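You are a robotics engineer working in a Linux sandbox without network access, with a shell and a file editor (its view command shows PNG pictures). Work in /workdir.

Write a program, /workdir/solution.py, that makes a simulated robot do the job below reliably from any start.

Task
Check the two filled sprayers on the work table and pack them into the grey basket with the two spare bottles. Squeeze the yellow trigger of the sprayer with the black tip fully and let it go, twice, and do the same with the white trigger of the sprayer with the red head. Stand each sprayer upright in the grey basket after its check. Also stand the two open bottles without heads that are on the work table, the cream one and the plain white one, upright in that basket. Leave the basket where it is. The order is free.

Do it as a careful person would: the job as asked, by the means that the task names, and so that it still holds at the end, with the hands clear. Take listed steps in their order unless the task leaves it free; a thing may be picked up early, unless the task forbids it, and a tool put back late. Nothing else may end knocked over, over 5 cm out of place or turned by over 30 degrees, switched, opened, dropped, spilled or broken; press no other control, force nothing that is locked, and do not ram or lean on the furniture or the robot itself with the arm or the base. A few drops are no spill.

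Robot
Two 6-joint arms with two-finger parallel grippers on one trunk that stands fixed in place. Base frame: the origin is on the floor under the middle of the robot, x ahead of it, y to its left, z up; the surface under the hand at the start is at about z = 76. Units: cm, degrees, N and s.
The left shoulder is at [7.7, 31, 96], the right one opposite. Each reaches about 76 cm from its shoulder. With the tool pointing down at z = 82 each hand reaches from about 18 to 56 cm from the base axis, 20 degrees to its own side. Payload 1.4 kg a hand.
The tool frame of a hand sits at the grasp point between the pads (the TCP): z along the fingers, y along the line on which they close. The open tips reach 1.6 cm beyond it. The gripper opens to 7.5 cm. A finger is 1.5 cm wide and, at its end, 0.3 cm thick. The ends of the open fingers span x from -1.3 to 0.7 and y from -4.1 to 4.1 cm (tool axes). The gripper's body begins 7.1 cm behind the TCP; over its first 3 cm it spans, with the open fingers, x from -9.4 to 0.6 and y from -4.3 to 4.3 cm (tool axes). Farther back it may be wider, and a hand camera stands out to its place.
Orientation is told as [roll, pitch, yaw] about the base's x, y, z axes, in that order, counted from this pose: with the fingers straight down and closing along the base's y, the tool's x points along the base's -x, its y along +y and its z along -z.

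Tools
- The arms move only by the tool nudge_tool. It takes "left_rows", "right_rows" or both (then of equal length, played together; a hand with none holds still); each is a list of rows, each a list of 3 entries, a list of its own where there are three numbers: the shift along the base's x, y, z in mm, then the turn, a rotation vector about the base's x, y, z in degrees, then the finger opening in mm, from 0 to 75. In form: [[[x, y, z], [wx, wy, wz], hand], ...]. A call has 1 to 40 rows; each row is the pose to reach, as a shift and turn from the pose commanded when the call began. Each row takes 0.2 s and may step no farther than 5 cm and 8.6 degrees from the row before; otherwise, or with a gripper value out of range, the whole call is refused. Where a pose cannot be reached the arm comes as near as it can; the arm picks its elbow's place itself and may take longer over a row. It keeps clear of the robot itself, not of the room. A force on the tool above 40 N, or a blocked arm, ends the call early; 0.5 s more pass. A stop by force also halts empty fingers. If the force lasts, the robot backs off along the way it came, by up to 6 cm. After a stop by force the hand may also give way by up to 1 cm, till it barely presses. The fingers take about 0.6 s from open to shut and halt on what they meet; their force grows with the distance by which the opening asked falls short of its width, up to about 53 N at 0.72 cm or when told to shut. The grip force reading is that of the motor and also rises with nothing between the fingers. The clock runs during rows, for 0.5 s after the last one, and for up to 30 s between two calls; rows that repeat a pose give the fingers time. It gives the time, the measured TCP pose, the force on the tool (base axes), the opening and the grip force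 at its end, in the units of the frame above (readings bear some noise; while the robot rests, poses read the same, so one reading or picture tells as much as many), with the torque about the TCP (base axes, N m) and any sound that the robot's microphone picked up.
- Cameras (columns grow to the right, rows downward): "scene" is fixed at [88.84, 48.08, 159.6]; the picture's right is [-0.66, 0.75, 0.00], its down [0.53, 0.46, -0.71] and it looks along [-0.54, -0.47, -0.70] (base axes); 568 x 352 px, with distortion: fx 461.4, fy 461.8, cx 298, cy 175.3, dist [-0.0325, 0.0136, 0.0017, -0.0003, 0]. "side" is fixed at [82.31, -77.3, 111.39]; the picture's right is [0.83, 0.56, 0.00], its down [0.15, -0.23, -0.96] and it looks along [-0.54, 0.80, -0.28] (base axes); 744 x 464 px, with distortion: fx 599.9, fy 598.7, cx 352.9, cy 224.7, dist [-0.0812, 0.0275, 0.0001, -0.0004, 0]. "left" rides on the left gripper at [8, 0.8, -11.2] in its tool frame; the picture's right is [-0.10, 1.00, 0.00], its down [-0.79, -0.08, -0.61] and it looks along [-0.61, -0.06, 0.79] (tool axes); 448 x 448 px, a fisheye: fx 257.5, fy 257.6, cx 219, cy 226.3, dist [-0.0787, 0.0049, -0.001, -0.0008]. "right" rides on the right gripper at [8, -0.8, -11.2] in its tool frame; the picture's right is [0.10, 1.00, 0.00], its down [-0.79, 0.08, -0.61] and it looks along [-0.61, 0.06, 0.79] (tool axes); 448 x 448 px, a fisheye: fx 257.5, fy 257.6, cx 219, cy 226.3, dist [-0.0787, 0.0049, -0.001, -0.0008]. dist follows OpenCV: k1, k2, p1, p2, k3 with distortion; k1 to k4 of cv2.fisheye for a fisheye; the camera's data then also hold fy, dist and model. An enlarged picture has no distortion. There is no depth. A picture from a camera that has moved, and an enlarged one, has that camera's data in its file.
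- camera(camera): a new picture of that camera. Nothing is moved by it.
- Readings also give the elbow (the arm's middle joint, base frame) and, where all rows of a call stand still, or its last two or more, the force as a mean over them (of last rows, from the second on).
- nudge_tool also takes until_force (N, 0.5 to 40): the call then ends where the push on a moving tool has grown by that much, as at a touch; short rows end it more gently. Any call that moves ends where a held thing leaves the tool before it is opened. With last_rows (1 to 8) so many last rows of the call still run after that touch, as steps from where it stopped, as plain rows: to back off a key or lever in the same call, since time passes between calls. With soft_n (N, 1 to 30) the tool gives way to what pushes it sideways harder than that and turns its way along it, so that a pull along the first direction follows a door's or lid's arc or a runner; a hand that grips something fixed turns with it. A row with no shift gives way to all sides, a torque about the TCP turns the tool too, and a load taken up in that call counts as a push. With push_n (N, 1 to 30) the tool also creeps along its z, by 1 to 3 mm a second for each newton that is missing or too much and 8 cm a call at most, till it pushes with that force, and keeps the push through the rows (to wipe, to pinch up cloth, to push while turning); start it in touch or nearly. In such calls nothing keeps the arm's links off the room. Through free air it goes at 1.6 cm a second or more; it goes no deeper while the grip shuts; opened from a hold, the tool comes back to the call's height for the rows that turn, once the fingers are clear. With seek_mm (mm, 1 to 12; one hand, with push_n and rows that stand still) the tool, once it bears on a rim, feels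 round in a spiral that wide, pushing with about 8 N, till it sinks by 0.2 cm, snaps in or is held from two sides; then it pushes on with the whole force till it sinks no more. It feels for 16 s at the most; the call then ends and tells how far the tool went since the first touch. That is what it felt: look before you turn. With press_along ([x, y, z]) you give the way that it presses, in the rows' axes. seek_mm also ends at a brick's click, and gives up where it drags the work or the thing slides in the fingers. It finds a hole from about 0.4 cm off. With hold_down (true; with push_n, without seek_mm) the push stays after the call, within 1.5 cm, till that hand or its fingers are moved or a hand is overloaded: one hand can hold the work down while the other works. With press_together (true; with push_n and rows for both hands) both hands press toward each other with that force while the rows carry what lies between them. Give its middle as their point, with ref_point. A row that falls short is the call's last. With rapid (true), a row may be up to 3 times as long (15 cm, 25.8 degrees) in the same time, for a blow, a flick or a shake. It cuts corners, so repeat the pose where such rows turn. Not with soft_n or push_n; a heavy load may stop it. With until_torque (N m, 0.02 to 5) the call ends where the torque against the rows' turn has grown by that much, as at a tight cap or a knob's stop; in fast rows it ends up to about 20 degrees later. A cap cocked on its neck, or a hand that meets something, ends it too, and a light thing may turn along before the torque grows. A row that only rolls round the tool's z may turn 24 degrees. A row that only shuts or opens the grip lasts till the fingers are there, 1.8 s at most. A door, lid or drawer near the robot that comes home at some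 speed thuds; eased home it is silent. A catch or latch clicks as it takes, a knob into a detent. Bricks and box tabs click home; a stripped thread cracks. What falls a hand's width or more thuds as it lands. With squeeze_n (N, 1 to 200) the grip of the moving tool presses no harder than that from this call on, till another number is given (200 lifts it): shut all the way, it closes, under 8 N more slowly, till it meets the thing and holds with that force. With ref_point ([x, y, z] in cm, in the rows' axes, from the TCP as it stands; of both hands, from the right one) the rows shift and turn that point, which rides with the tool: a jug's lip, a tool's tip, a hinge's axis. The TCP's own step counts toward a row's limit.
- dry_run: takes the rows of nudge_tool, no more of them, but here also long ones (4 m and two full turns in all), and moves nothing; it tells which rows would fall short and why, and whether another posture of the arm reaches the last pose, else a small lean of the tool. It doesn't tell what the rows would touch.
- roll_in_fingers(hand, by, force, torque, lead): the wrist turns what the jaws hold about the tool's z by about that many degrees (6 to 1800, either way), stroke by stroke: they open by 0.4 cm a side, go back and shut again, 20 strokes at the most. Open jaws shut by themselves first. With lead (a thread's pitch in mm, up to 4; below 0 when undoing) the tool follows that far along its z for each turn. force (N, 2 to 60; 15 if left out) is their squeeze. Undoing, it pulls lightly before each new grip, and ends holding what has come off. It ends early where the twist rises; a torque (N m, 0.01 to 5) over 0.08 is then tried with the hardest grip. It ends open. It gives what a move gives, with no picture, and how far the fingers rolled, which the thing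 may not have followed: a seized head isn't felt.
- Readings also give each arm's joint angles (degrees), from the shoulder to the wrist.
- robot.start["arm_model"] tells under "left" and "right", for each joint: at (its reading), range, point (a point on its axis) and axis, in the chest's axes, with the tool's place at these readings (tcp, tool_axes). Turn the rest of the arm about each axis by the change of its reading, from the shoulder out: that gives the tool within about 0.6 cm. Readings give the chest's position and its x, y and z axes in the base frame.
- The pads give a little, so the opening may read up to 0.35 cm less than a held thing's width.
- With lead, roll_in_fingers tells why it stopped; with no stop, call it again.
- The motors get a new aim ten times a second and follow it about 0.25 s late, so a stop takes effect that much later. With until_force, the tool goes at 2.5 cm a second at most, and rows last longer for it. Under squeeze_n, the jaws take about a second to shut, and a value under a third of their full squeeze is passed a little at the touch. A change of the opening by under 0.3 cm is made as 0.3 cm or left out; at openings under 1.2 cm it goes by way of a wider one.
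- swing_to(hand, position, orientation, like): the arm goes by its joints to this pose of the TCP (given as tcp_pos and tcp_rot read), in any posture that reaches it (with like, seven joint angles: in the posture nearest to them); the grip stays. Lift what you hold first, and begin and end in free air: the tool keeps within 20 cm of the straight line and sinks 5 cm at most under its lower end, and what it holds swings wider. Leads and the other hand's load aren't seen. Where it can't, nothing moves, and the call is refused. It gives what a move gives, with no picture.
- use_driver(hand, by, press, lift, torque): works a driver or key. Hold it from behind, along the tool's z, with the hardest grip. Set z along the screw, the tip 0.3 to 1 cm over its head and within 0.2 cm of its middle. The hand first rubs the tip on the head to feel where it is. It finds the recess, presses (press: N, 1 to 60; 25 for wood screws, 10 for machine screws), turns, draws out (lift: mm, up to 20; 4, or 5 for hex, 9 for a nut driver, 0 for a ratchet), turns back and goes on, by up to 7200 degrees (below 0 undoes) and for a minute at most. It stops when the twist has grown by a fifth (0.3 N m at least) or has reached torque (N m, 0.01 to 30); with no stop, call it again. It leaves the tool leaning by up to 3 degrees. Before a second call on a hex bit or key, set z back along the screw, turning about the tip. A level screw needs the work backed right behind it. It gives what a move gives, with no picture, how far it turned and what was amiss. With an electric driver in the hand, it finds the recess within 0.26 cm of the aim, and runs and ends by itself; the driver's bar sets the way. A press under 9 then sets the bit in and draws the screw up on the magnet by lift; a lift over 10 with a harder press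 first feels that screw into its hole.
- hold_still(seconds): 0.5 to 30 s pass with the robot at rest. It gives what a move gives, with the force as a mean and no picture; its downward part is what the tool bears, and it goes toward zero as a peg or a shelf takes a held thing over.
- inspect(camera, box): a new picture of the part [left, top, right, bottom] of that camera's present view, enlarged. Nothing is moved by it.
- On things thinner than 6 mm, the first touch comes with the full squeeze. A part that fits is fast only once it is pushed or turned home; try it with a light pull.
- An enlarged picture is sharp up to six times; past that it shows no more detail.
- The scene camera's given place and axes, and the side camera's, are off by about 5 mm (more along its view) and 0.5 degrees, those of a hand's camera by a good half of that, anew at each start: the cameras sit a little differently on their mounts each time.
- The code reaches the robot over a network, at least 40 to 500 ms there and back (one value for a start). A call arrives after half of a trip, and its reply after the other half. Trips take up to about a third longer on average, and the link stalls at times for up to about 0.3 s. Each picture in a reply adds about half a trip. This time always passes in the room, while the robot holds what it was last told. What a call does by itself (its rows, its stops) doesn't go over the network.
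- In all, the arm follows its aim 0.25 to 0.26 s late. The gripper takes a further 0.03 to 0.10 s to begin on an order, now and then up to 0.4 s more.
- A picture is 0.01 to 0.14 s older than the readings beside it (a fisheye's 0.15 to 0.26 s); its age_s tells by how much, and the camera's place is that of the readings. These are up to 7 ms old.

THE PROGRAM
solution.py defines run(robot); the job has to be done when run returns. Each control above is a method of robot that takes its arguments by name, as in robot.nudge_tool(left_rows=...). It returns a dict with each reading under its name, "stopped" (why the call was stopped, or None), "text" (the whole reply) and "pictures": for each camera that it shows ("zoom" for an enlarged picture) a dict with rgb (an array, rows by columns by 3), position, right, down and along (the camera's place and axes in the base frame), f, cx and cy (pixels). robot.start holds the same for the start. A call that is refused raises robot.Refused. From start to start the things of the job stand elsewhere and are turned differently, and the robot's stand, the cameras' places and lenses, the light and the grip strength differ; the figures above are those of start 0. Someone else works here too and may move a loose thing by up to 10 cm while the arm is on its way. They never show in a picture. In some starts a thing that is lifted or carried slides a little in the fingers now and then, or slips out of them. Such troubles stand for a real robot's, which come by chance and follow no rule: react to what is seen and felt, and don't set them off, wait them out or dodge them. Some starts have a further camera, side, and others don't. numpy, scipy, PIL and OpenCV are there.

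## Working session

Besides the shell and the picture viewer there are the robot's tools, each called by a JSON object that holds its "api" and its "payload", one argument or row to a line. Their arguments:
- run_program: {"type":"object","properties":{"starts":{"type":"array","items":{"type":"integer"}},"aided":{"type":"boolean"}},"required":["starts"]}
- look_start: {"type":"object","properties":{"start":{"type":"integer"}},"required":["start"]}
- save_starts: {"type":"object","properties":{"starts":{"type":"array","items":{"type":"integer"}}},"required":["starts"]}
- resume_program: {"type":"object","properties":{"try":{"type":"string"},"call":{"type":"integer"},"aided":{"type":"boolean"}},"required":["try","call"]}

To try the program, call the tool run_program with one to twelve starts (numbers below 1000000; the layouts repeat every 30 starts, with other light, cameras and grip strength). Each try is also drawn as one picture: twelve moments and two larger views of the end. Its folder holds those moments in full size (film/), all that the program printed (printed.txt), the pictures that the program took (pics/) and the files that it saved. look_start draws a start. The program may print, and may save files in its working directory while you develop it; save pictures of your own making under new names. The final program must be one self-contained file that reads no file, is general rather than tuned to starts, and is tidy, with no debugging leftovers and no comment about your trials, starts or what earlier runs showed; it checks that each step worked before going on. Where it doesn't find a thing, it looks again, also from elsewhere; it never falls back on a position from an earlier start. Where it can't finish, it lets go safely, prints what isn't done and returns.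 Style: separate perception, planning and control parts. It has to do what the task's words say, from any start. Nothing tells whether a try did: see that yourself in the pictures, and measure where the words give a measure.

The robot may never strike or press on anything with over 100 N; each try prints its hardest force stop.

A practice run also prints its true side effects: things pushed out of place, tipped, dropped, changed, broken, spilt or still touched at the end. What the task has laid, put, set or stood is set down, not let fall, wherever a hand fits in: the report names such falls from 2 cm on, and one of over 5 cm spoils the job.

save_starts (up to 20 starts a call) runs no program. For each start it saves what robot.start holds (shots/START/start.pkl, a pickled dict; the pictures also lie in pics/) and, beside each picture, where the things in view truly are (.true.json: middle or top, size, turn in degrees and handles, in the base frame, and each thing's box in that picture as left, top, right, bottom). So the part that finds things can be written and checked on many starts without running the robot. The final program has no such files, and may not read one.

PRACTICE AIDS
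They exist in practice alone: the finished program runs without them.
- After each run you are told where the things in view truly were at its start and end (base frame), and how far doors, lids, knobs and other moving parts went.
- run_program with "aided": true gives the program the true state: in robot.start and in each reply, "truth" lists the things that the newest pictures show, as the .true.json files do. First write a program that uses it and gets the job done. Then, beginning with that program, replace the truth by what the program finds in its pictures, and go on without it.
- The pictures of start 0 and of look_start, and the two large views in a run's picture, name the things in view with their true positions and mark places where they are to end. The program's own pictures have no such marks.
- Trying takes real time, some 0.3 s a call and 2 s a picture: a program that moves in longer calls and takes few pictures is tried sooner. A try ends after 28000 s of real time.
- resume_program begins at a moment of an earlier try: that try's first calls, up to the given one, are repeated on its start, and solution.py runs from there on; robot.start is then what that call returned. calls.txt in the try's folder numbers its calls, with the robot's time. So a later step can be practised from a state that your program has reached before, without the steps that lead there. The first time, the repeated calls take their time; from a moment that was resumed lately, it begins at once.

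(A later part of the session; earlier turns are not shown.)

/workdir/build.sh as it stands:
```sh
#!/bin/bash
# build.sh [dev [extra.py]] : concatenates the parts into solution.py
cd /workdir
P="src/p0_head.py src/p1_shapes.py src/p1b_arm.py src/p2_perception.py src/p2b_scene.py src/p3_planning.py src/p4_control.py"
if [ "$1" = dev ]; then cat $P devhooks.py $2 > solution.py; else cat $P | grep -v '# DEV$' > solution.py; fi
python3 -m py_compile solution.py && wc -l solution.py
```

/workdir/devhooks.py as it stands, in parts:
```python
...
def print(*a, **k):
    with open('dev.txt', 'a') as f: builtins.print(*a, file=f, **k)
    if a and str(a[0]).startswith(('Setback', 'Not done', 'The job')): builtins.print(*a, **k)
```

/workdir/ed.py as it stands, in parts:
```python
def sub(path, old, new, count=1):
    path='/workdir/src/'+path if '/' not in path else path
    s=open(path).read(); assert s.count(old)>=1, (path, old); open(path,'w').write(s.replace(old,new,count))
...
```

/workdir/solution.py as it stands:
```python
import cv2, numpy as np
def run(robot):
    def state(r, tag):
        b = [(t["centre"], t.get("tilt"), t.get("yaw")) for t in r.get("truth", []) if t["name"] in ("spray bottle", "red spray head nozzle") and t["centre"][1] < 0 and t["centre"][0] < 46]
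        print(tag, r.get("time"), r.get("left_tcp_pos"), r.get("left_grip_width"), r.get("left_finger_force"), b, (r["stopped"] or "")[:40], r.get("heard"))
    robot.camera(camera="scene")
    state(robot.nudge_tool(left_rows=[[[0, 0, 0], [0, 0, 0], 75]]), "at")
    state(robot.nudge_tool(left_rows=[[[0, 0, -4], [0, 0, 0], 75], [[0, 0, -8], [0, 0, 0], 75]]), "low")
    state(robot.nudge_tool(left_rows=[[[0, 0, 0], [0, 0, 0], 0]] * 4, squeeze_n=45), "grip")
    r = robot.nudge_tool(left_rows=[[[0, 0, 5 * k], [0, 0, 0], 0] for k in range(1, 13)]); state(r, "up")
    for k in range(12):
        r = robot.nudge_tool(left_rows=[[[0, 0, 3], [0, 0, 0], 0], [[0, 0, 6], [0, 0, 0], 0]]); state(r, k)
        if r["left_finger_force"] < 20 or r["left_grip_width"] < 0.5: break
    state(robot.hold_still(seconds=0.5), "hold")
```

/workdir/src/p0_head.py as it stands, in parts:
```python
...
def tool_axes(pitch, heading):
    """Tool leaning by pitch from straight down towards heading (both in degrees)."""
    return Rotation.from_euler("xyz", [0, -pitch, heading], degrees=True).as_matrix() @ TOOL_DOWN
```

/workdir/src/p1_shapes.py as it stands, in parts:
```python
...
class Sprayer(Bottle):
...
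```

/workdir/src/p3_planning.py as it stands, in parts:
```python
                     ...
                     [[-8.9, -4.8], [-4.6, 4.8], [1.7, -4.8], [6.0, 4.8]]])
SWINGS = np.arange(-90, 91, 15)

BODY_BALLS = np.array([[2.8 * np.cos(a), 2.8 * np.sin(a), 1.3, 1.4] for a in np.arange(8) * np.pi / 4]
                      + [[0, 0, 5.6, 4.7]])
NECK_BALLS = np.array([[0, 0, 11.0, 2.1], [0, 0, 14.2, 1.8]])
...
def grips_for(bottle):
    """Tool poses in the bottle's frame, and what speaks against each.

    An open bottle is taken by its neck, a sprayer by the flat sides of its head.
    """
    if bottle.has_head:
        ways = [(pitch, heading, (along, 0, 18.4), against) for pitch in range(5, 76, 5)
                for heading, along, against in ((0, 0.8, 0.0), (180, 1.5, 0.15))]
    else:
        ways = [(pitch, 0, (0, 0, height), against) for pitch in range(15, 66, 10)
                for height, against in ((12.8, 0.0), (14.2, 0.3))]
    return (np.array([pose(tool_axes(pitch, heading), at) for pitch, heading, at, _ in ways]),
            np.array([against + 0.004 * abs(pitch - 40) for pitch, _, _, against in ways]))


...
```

```bash
cd /workdir && cat src/p4_control.py; cat devhooks.py
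```

```text
# ---------------------------------------------------------------------------
# Control
# ---------------------------------------------------------------------------

SQUEEZES = 2
ROUNDS = 10    # how often the work is taken up anew
STEPS = 12    # the most steps in a round
SQUEEZED_WIDTH = 4.7   # across the collar and a trigger that is fully in


class Setback(Exception):
    """A step did not work out; the message tells how."""


class Slip(Setback):
    """What the fingers held gave way."""


class Driver:
    """Moves the arms and takes pictures, and keeps the scene up to date with both."""

    def __init__(self, robot, scene):
        self.robot, self.scene = robot, scene
        self.opening = {name: FULL_WIDTH for name in HANDS}
        self.clicks = 0

    def play(self, arm, tools, openings=None, **options):
        """Send true tool poses as rows, counted from where the tool has got to."""
        if openings is None:
            openings = [self.opening[arm.name]] * len(tools)
        self.opening[arm.name] = openings[-1]
        now = arm.reading.T
        rows = [[(10 * (aim - now)[:3, 3]).tolist(), np.degrees(turn_between(now, aim)).tolist(),
                 float(10 * opening)] for aim, opening in zip(arm.readings_for(np.array(tools)), openings)]
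        try:
            reply = self.robot.nudge_tool(**{arm.name + "_rows": rows}, **options)
        except self.robot.Refused as refusal:
            raise Setback(f"a move of the {arm.name} arm was refused: {refusal}") from refusal
        self.scene.note(reply)
        self.clicks += "click" in str(reply.get("heard"))
        DEV["calls"] += 1; arm.sag = getattr(arm, "sag", 0) + (now[:3, 3] + np.array(rows[-1][0]) / 10 - arm.reading.T[:3, 3])  # DEV
        self.last = reply  # DEV
        odd = [k + ": " + str(v) for k, v in reply.items() if "reach" in k or "sound" in k or "heard" in k]  # DEV
        if odd: print("   !!", odd)  # DEV
        if reply["stopped"]:
            kind = Slip if "left the tool" in reply["stopped"] else Setback
            raise kind(f"the {arm.name} arm {reply['stopped']}")

    def follow(self, arm, path, step):
        """Go along straight lines through the poses of path, by about step a row, easing in and out."""
        for goal in path:
            pieces = int(separation(arm.tool(), goal) / (22 * step)) + 1
            for end in between(arm.tool()[None], goal[None], np.arange(1, pieces + 1) / pieces)[0]:
                count = min(int(np.pi / 2 * separation(arm.tool(), end) / step) + 2, 39)
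                shares = 0.5 - 0.5 * np.cos(np.pi * np.arange(1, count + 1) / count)
                self.play(arm, [*between(arm.tool()[None], end[None], shares)[0], end])
                if separation(arm.tool(), end) > 5.0:
                    raise Setback(f"the {arm.name} arm did not get where it was sent")

    def settle(self, arm, goal, tolerance):
        """Work the tool onto goal against the friction and sag of the joints."""
        trace = []  # DEV
        for _ in range(7):
            tool = arm.tool()
            aligned = np.degrees(np.linalg.norm(turn_between(tool, goal))) < 1.5
            trace.append(f"{np.linalg.norm((tool - goal)[:3, 3]):.2f}" + "r" * (not aligned))  # DEV
            if aligned and np.linalg.norm((tool - goal)[:3, 3]) < tolerance:
                break
            self.follow(arm, [pose(tool[:3, :3], goal[:3, 3]) if aligned else goal], 1.0)
        print("   settle", *trace, "sag", np.round(arm.sag, 1))  # DEV

    def travel(self, arm, goal, short=0.0):
        """Go to goal by a clear way, or as far along it as leaves the distance short to go."""
        load = None if arm.load is None else load_balls(arm.load, arm.load.T)
        path = route(Space(self.scene, arm, self.scene.layout()), arm.tool(), goal, load)
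        if path is None:
            raise Setback(f"there is no clear way for the {arm.name} arm")
        path = cut_short([arm.tool(), *path], short)
        if path:
            self.follow(arm, path, 1.6 if arm.load else 2.1)

    def rest(self, arm):
        if separation(arm.tool(), rest_pose(arm)) > 3.0:
            self.travel(arm, rest_pose(arm))

    def grip(self, arm, opening, force=200):
        self.play(arm, [arm.tool()] * 4, [opening] * 4, squeeze_n=force)

    def shoot(self, names):
        shots = {}
        for name in names:
            reply = self.robot.camera(camera=name)
            shots[name] = reply["pictures"][name]
            self.truth = reply.get("truth"); DEV["calls"] += 1  # DEV
        dev_log(self, shots)  # DEV
        return self.scene.develop(shots)

    def look(self, arm, around=False, touched=None):
        """Update the scene from the hand's camera and, if around, from the fixed ones too."""
        fixed = [name for name in self.scene.cameras if name not in HANDS]
        pictures = self.shoot([arm.name] + (fixed if around else []))
        self.scene.update(pictures, touched)
        dev_draw(self, pictures)  # DEV
        return pictures


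class Job:
    def __init__(self, robot):
        self.scene = Scene(robot.start)
        self.driver = Driver(robot, self.scene)
        self.origin = None   # where the bottle that was last picked up stood

    def rise(self):
        """Bring the hands from where they start to their resting poses."""
        for arm in self.scene.arms.values():
            above = pose(tool_axes(16, 0), np.r_[arm.tool()[:2, 3], 104.0])
            self.driver.follow(arm, [above, rest_pose(arm)], 2.1)

    def survey(self):
        """Look with all cameras, and from further places for as long as something is missing."""
        scene, driver = self.scene, self.driver
        scene.survey(driver.shoot(scene.cameras))
        for arm in scene.arms.values():
            for viewpoint in viewpoints(arm):
                if len(scene.known()) < len(scene.things):
                    print("LOOK elsewhere", arm.name)  # DEV
                    driver.travel(arm, viewpoint)
                    scene.survey(driver.shoot(scene.cameras))
            driver.rest(arm)

    def approach(self, arm, bottle, grip, stops, tolerance):
        """Bring the open hand to grip, a pose in the bottle's frame, looking at each of the stops."""
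        driver = self.driver
        driver.rest(self.scene.other(arm))
        expected = bottle.T
        driver.focus = self.scene.things.index(bottle)  # DEV

        def look(around):
            pictures = driver.look(arm, around)
            if not bottle.found or separation(bottle.T, expected) > 2.5:
                raise Setback(f"the {bottle.name} is not where it was")
            return pictures

        for short in (12.0, 0.0):
            driver.travel(arm, backed(bottle.T @ grip, stops[0]), short)
            pictures = look(True)
        for stop in stops[1:] + (0, 0, 0):
            if quality(pictures[:1], bottle)[0] < 0.3:
                raise Setback(f"the hand's camera does not make out the {bottle.name}")
            goal = backed(bottle.T @ grip, stop)
            if np.linalg.norm((arm.tool() - goal)[:3, 3]) < 1.5 * tolerance:
                return
            driver.settle(arm, goal, tolerance)
            pictures = look(False)
        if np.linalg.norm((arm.tool() - bottle.T @ grip)[:3, 3]) > 3 * tolerance:
            raise Setback(f"the hand does not line up with the {bottle.name}")

    def back_off(self, arm, distance=STANDOFF, rise=0.0):
        self.driver.follow(arm, [raised(backed(arm.tool(), distance), rise)], 1.0)

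    def stroke(self, arm, sprayer, entry, openings):
        """Move the fingers gently while the hand keeps the one behind the collar where it is."""
        travel = np.clip((6.3 - np.r_[openings[1:], openings[-1]]) / 2, 0, 0.8)
        try:
            self.driver.play(arm, [shifted(entry, -way * sprayer.T[:3, 0]) for way in travel],
                             openings, squeeze_n=35)
        except Slip:   # a trigger that yields feels like a load that leaves
            self.driver.grip(arm, openings[-1], 35)

    def squeeze(self, arm, sprayer):
        """One full squeeze of the trigger, and its release."""
        driver, entry, clicks = self.driver, arm.tool(), self.driver.clicks
        self.stroke(arm, sprayer, entry, [6.8, 6.4, 6.0, 5.6, 5.2, 4.8, 4.4, 4.0, 3.6, 3.6])
        print("   stroke", arm.width, driver.last[arm.name + "_finger_force"])  # DEV
        driver.grip(arm, 3.6)
        sprayer.show_trigger(TRIGGER_TRAVEL)
        angle = trigger_angle(driver.look(arm, touched=sprayer)[0], sprayer)
        sprayer.show_trigger(0)
        print("   squeezed", arm.width, angle, driver.last[arm.name + "_finger_force"], driver.clicks - clicks)  # DEV
        signs = [driver.clicks > clicks, abs(arm.width - SQUEEZED_WIDTH) < 0.2, angle >= TRIGGER_TRAVEL - 2]
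        full = sum(signs) >= 2
        sprayer.squeezes += full
        self.stroke(arm, sprayer, entry, [4.4, 4.8, 5.2, 5.6, 6.0, 6.4, 6.8, 7.2, 7.5, 7.5, 7.5])
        angle = trigger_angle(driver.look(arm, True, sprayer)[0], sprayer)
        print("   released", arm.width, angle)  # DEV
        if not full:
            raise Setback(f"the trigger of the {sprayer.name} did not go all the way in")
        if angle > 4:
            raise Setback(f"the trigger of the {sprayer.name} has not come back")

    def check(self, sprayer):
        """Squeeze the trigger twice, or else turn the sprayer so that a hand can get at it."""
        score, arm, grip = plan_squeeze(self.scene, sprayer)
        if score < 1.0:
            move = plan_turn(self.scene, sprayer, lambda space, at: squeeze_options(space, at).max(1))
            if move is not None and move.score > max(score, 0) + TIGHT:
                return self.turn(move)
        if score < 0:
            raise Setback(f"there is no room to squeeze the {sprayer.name}")
        print("CHECK", sprayer.name, arm.name, round(score, 1))  # DEV
        self.approach(arm, sprayer, grip, (4.0, 1.8), 0.15)
        while sprayer.squeezes < SQUEEZES:
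            self.driver.settle(arm, sprayer.T @ grip, 0.25)
            self.squeeze(arm, sprayer)
        self.driver.settle(arm, sprayer.T @ grip, 0.3)
        self.back_off(arm, 3.5)

    def pick(self, move):
        arm, bottle, driver = move.arm, move.bottle, self.driver
        print("PICK", bottle.name, arm.name, round(move.score, 1), "pitch", round(tilt_of(move.grip)), np.round(move.grip[:3, 3], 1))  # DEV
        bottle.T = move.start
        self.approach(arm, bottle, move.grip, (STANDOFF,), 0.3)
        driver.grip(arm, 0.0, 45 if bottle.has_head else 20)
        print("   gripped", arm.width, driver.last[arm.name + "_finger_force"])  # DEV
        if not 1.0 < arm.width < 4.3:
            raise Setback(f"the fingers did not close on the {bottle.name}")
        self.origin = bottle.T
        arm.take(bottle)
        hover = raised(arm.tool(), HOVER)
        driver.follow(arm, [hover], 0.6)
        driver.settle(arm, hover, 0.7)
        self.look_at_load(arm)

    def look_at_load(self, arm):
        pictures = self.driver.look(arm, True)
        print("   load", arm.width, np.round(inverse(arm.load.T)[:3, 3], 2), round(tilt_of(arm.load.T)), "z", round(arm.load.position()[2], 2), "q", np.round(quality(pictures[:1], arm.load), 2))  # DEV
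        if arm.width < 0.8:
            raise Slip(f"the {arm.load.name} is no longer in the hand")

    def set_down(self, arm, target):
        """Lower the load onto target, let go of it and see that it stands."""
        driver, bottle = self.driver, arm.load

        def tool_for(height):
            return raised(target, height) @ inverse(bottle.T)

        driver.follow(arm, [tool_for(1.0)], 1.2)
        driver.settle(arm, tool_for(1.0), 0.3)
        for _ in range(6):
            height = bottle.position()[2] - target[2, 3]
            driver.follow(arm, [tool_for(min(height, 0.4) - 0.8)], 0.5)
            print("   lower", round(height, 2), "->", round(bottle.position()[2] - target[2, 3], 2), np.round(arm.sag, 1))  # DEV
            if height < 0.5 and bottle.position()[2] - target[2, 3] > height - 0.2:
                break
        self.look_at_load(arm)
        if bottle.position()[2] > target[2, 3] + 1.2:
            raise Setback(f"the {bottle.name} does not come down")
        driver.play(arm, [arm.tool()] * 6, np.linspace(arm.width + 0.3, FULL_WIDTH, 6))
        arm.leave(target[2, 3])
        self.back_off(arm, rise=1.0)
        pictures = driver.look(arm, True, bottle)
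        if not bottle.found or quality(pictures, bottle)[0] < 0.25:
            raise Setback(f"the {bottle.name} does not stand where it was set down")

    def turn(self, move):
        """Stand a sprayer down again close by, facing another way."""
        self.pick(move)
        arm = move.arm
        self.driver.travel(arm, raised(move.target, HOVER) @ inverse(arm.load.T))
        self.look_at_load(arm)
        self.set_down(arm, move.target)

    def pack(self, move):
        arm, scene = move.arm, self.scene
        self.pick(move)
        target = move.target
        for _ in range(4):
            target = plan_place(scene, arm, target)
            if target is None:
                raise Setback(f"the {move.bottle.name} cannot be brought into the basket")
            above = raised(target, OVER_RIM) @ inverse(arm.load.T)
            if separation(arm.tool(), above) < 2.5:
                break
            self.driver.travel(arm, above)
            self.look_at_load(arm)
        print("PLACE", np.round(transform(inverse(scene.basket.T), target[:3, 3]), 1))  # DEV
        self.driver.settle(arm, above, 0.3)
        self.set_down(arm, target)

    def step(self):
        """Do the next thing that is due. False if there is none."""
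        scene = self.scene
        waiting = [bottle for bottle in scene.bottles if bottle.found and bottle not in scene.packed()]
        if not waiting or not scene.basket.found:
            return False
        plan = plan_packing(scene, waiting)
        if not plan:
            raise Setback("nothing more can be reached")
        move = plan[0]
        if move.bottle.has_head and move.bottle.squeezes < SQUEEZES:
            self.check(move.bottle)
        elif move.start is None:
            turning = plan_turn(scene, move.bottle, lambda _, at: grip_margins(
                Space(scene, move.arm, scene.layout(), move.bottle), move.bottle, at[None],
                move.grip[None], HOVER)[0])
            if turning is None or turning.score < 0:
                raise Setback(f"the {move.bottle.name} cannot be turned for packing")
            self.turn(turning)
        else:
            self.pack(move)
        return True

    def put_back(self, arm):
        """Stand the load where it was taken from."""
        self.driver.travel(arm, raised(self.origin, HOVER) @ inverse(arm.load.T))
        self.look_at_load(arm)
        self.set_down(arm, self.origin)

    def clear_hands(self):
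        """Put down what is held, let go of everything and bring both hands to rest."""
        for arm in self.scene.arms.values():
            if arm.load is not None:
                self.driver.play(arm, [arm.tool()] * 3)
                if arm.width < 0.8:
                    arm.lose()
                else:
                    self.put_back(arm)
            if arm.width < FULL_WIDTH - 0.3:
                self.driver.grip(arm, FULL_WIDTH)
            if Space(self.scene, arm, self.scene.layout()).margins(arm.tool()[None])[0] < 0.5:
                self.back_off(arm)
            self.driver.rest(arm)

    def undone(self):
        scene = self.scene
        return ([f"the {thing.name} was not found" for thing in scene.things if not thing.found]
                + [f"the {sprayer.name} is not checked" for sprayer in scene.sprayers
                   if sprayer.squeezes < SQUEEZES]
                + [f"the {bottle.name} is not in the basket" for bottle in scene.bottles
                   if bottle not in scene.packed()])

    def take_up(self):
        """Start afresh with clear hands and do what is due. True if nothing was left to do."""
        self.clear_hands()
        self.survey()
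        if not self.undone():
            return True
        for _ in range(STEPS):
            if not self.step():
                break
        return False

    def work(self):
        attempt(self.rise)
        if not any(attempt(self.take_up) for _ in range(ROUNDS)):
            attempt(self.clear_hands)


def attempt(action):
    """The result of action, or None if it met a setback."""
    try:
        return action()
    except Setback as setback:
        print(f"Setback: {setback}.")
        return None


def run(robot):
    job = Job(robot)
    job.work()
    print("Not done: " + "; ".join(job.undone()) + "." if job.undone() else "The job is done.")


import pickle, time
DEV = dict(n=0, log=[], calls=0)
def dev_state(sc):
    return dict(things=[(t.T.copy(), next((n for n, a in sc.arms.items() if t.parent is a.hand), None), t.found, getattr(t, 'packed', 0), t.pivot.copy(), getattr(t, 'angle', 0)) for t in sc.things],
                arms={n: (a.reading.T.copy(), a.hand.T.copy(), a.width, list(a.sightings), a.offsets, a.covariance, a.remainder) for n, a in sc.arms.items()},
                cams={n: (c.T.copy(), c.wood, 0) for n, c in sc.cameras.items()})
def dev_log(driver, shots, focus=None):
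    DEV['driver'] = driver
    if not DEV['n']:
        pickle.dump(dict(driver.robot.start), open('start.pkl', 'wb'))
    pickle.dump(dict(state=dev_state(driver.scene), shots=shots, truth=driver.truth, focus=getattr(driver, 'focus', None)), open(f"look{DEV['n'] + 1:03d}.pkl", 'wb'))
def dev_draw(driver, pictures):
    sc = driver.scene
    DEV['n'] += 1
    ims = []
    for p in pictures:
        k = 1.5 if p.camera.fisheye else 672 / p.rgb.shape[0]
        im = cv2.resize(np.ascontiguousarray(p.rgb[..., ::-1]), None, fx=k, fy=k, interpolation=cv2.INTER_CUBIC)
        for t in sc.known():
            o = Outline(t.parts, t.world(), p.camera, 0.5)
            if len(o.points):
                for u in p.camera.project(o.points):
                    cv2.circle(im, tuple(np.round((u + .5) * k - .5).astype(int).tolist()), 1, (0, 255, 0), -1)
        ims.append(im[:672])
    cv2.imwrite(f"look{DEV['n']:03d}.jpg", np.hstack(ims), [1, 80])
    out = []
    for t in driver.truth or []:
        if t['name'].endswith('trigger') and t['now'] > 0.5: out.append(f"{t['name'][:3]}-trig {t['now']}")
    for th in sc.known():
        c = [t for t in driver.truth or [] if t['name'] == ('basket' if th is sc.basket else 'spray bottle')]
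        if not c: continue
        mid = transform(th.world(), (0, 0, 5.3 if th is sc.basket else 7.7))
        b = min(c, key=lambda t: np.linalg.norm(mid - t['centre']))
        e = mid - b['centre']
        if (np.linalg.norm(e) > 0.55 or th.parent or b['tilt'] > 1) and np.linalg.norm(e) < 5: out.append(f"{th.name[-8:]}{np.round(e, 1).tolist()}" + (f" tilt {tilt_of(th.world()):.0f}/{b['tilt']}" if b['tilt'] or th.parent else ''))
    print(f"  look{DEV['n']:03d} c{DEV['calls']}", ' '.join(out))
import builtins
def print(*a, **k):
    with open('dev.txt', 'a') as f: builtins.print(*a, file=f, **k)
    if a and str(a[0]).startswith(('Setback', 'Not done', 'The job')): builtins.print(*a, **k)
```

```bash
cd /workdir && cat ed.py && python3 - <<'E'
from ed import *
sub('src/p3_planning.py', '''        ways = [(pitch, heading, (along, 0, 18.4), against) for pitch in range(5, 76, 5)
                for heading, along, against in ((0, 0.8, 0.0), (180, 1.5, 0.15))]''',
'''        ways = [(pitch, heading, (along, 0, HEAD_BASE - tool_axes(pitch, 0)[2] @ FINGER_CORNER), against)
                for pitch in range(5, 76, 5) for heading, along, against in ((0, 0.8, 0.0), (180, 1.5, 0.15))]''')
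sub('src/p3_planning.py', '''SWINGS = np.arange(-90, 91, 15)
''', '''SWINGS = np.arange(-90, 91, 15)
HEAD_BASE = 16.75  # where the flat sides of a sprayer's head begin
FINGER_CORNER = np.array([0.7, 0.0, 1.6])
''')
E
./build.sh dev && python3 -c "
import solution as S, numpy as np
g,_=S.grips_for(S.Sprayer('a',1,1,1)); print(np.round(g[::2,2,3],2))"; cat sm.py; cat lg.sh
```

```text
def sub(path, old, new, count=1):
    path='/workdir/src/'+path if '/' not in path else path
    s=open(path).read(); assert s.count(old)>=1, (path, old); open(path,'w').write(s.replace(old,new,count))
def span(path, start, end, new):
    path='/workdir/src/'+path if '/' not in path else path
    s=open(path).read(); a=s.index(start); b=s.index(end,a) if end else len(s); open(path,'w').write(s[:a]+new+s[b:])
1865 solution.py
[18.4  18.45 18.48 18.49 18.5  18.49 18.46 18.43 18.38 18.31 18.24 18.16
 18.06 17.96 17.84]
# condensed log: plan steps, setbacks and outliers only
import sys,re,glob
import numpy as np
for d in sys.argv[1:]:
    print('==',d); line=''
    for l in open(d+'/dev.txt'):
        l=l.rstrip(); t=l.strip()
        if l.startswith(('PICK','CHECK')):
            if line: print(line)
            w=l.replace('sprayer with the ','').replace(' open bottle','').replace(' head','').replace(' tip','').split()
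            line=' '.join(w[:4])+(f' p{180-int(w[5])}'+('n' if '1.5' in l.split('[')[1] else '') if l[0]=='P' else '')
        elif l.startswith(('Setback','Not done','The job','LOOK','RAISE')):
            if line: print(line)
            line=''; print(l[:200])
        elif t.startswith('gripped'): line+=' g'+t.split()[1]
        elif t.startswith('squeezed'): line+=' sq'+'/'.join(t.split()[1:])
        elif t.startswith('released') and float(t.split()[2])>2: line+=' rel'+t.split()[2]
        elif t.startswith('!!') and 'click' not in t: line+=' '+t[:90]
        elif t.startswith('settle'):
            v=[float(x.rstrip('r')) for x in t.split('sag')[0].split()[1:]]
            if len(v)==7 and v[-1]>0.3: line+=f' unsettled{v[-1]}'
        elif t.startswith('agree'):
            v=np.array(t.split('[')[1].rstrip(']').split(),float)
            if line and (np.linalg.norm(v[:3])>0.9 or np.linalg.norm(v[3:])>2): line+=f' JUMP{np.linalg.norm(v[:3]):.1f}/{np.linalg.norm(v[3:]):.1f}({t.split()[2]})'
        elif t.startswith('look'):
            for m in re.finditer(r'(\S+ ?\S*)\[([^\]]*)\](?: tilt (\d+)/(\d+))?',t.split(' ',2)[2] if t.count(' ')>1 else ''):
                e=np.linalg.norm(np.array(m[2].split(','),float))
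                if e>0.95 or m[3] and (abs(int(m[3])-int(m[4]))>3 or int(m[4])>6): line+=f' {t[4:7]}:{m[1].split()[-1]} e{e:.1f}'+(f' t{m[3]}/{m[4]}' if m[3] else '')
    if line: print(line)
#!/bin/bash
cut -c1-${2:-170} runs/$1/dev.txt | grep -v "^ [-0-9]" | grep -v "^$" | grep -v "^  look[0-9]* c[0-9]* *$"
```

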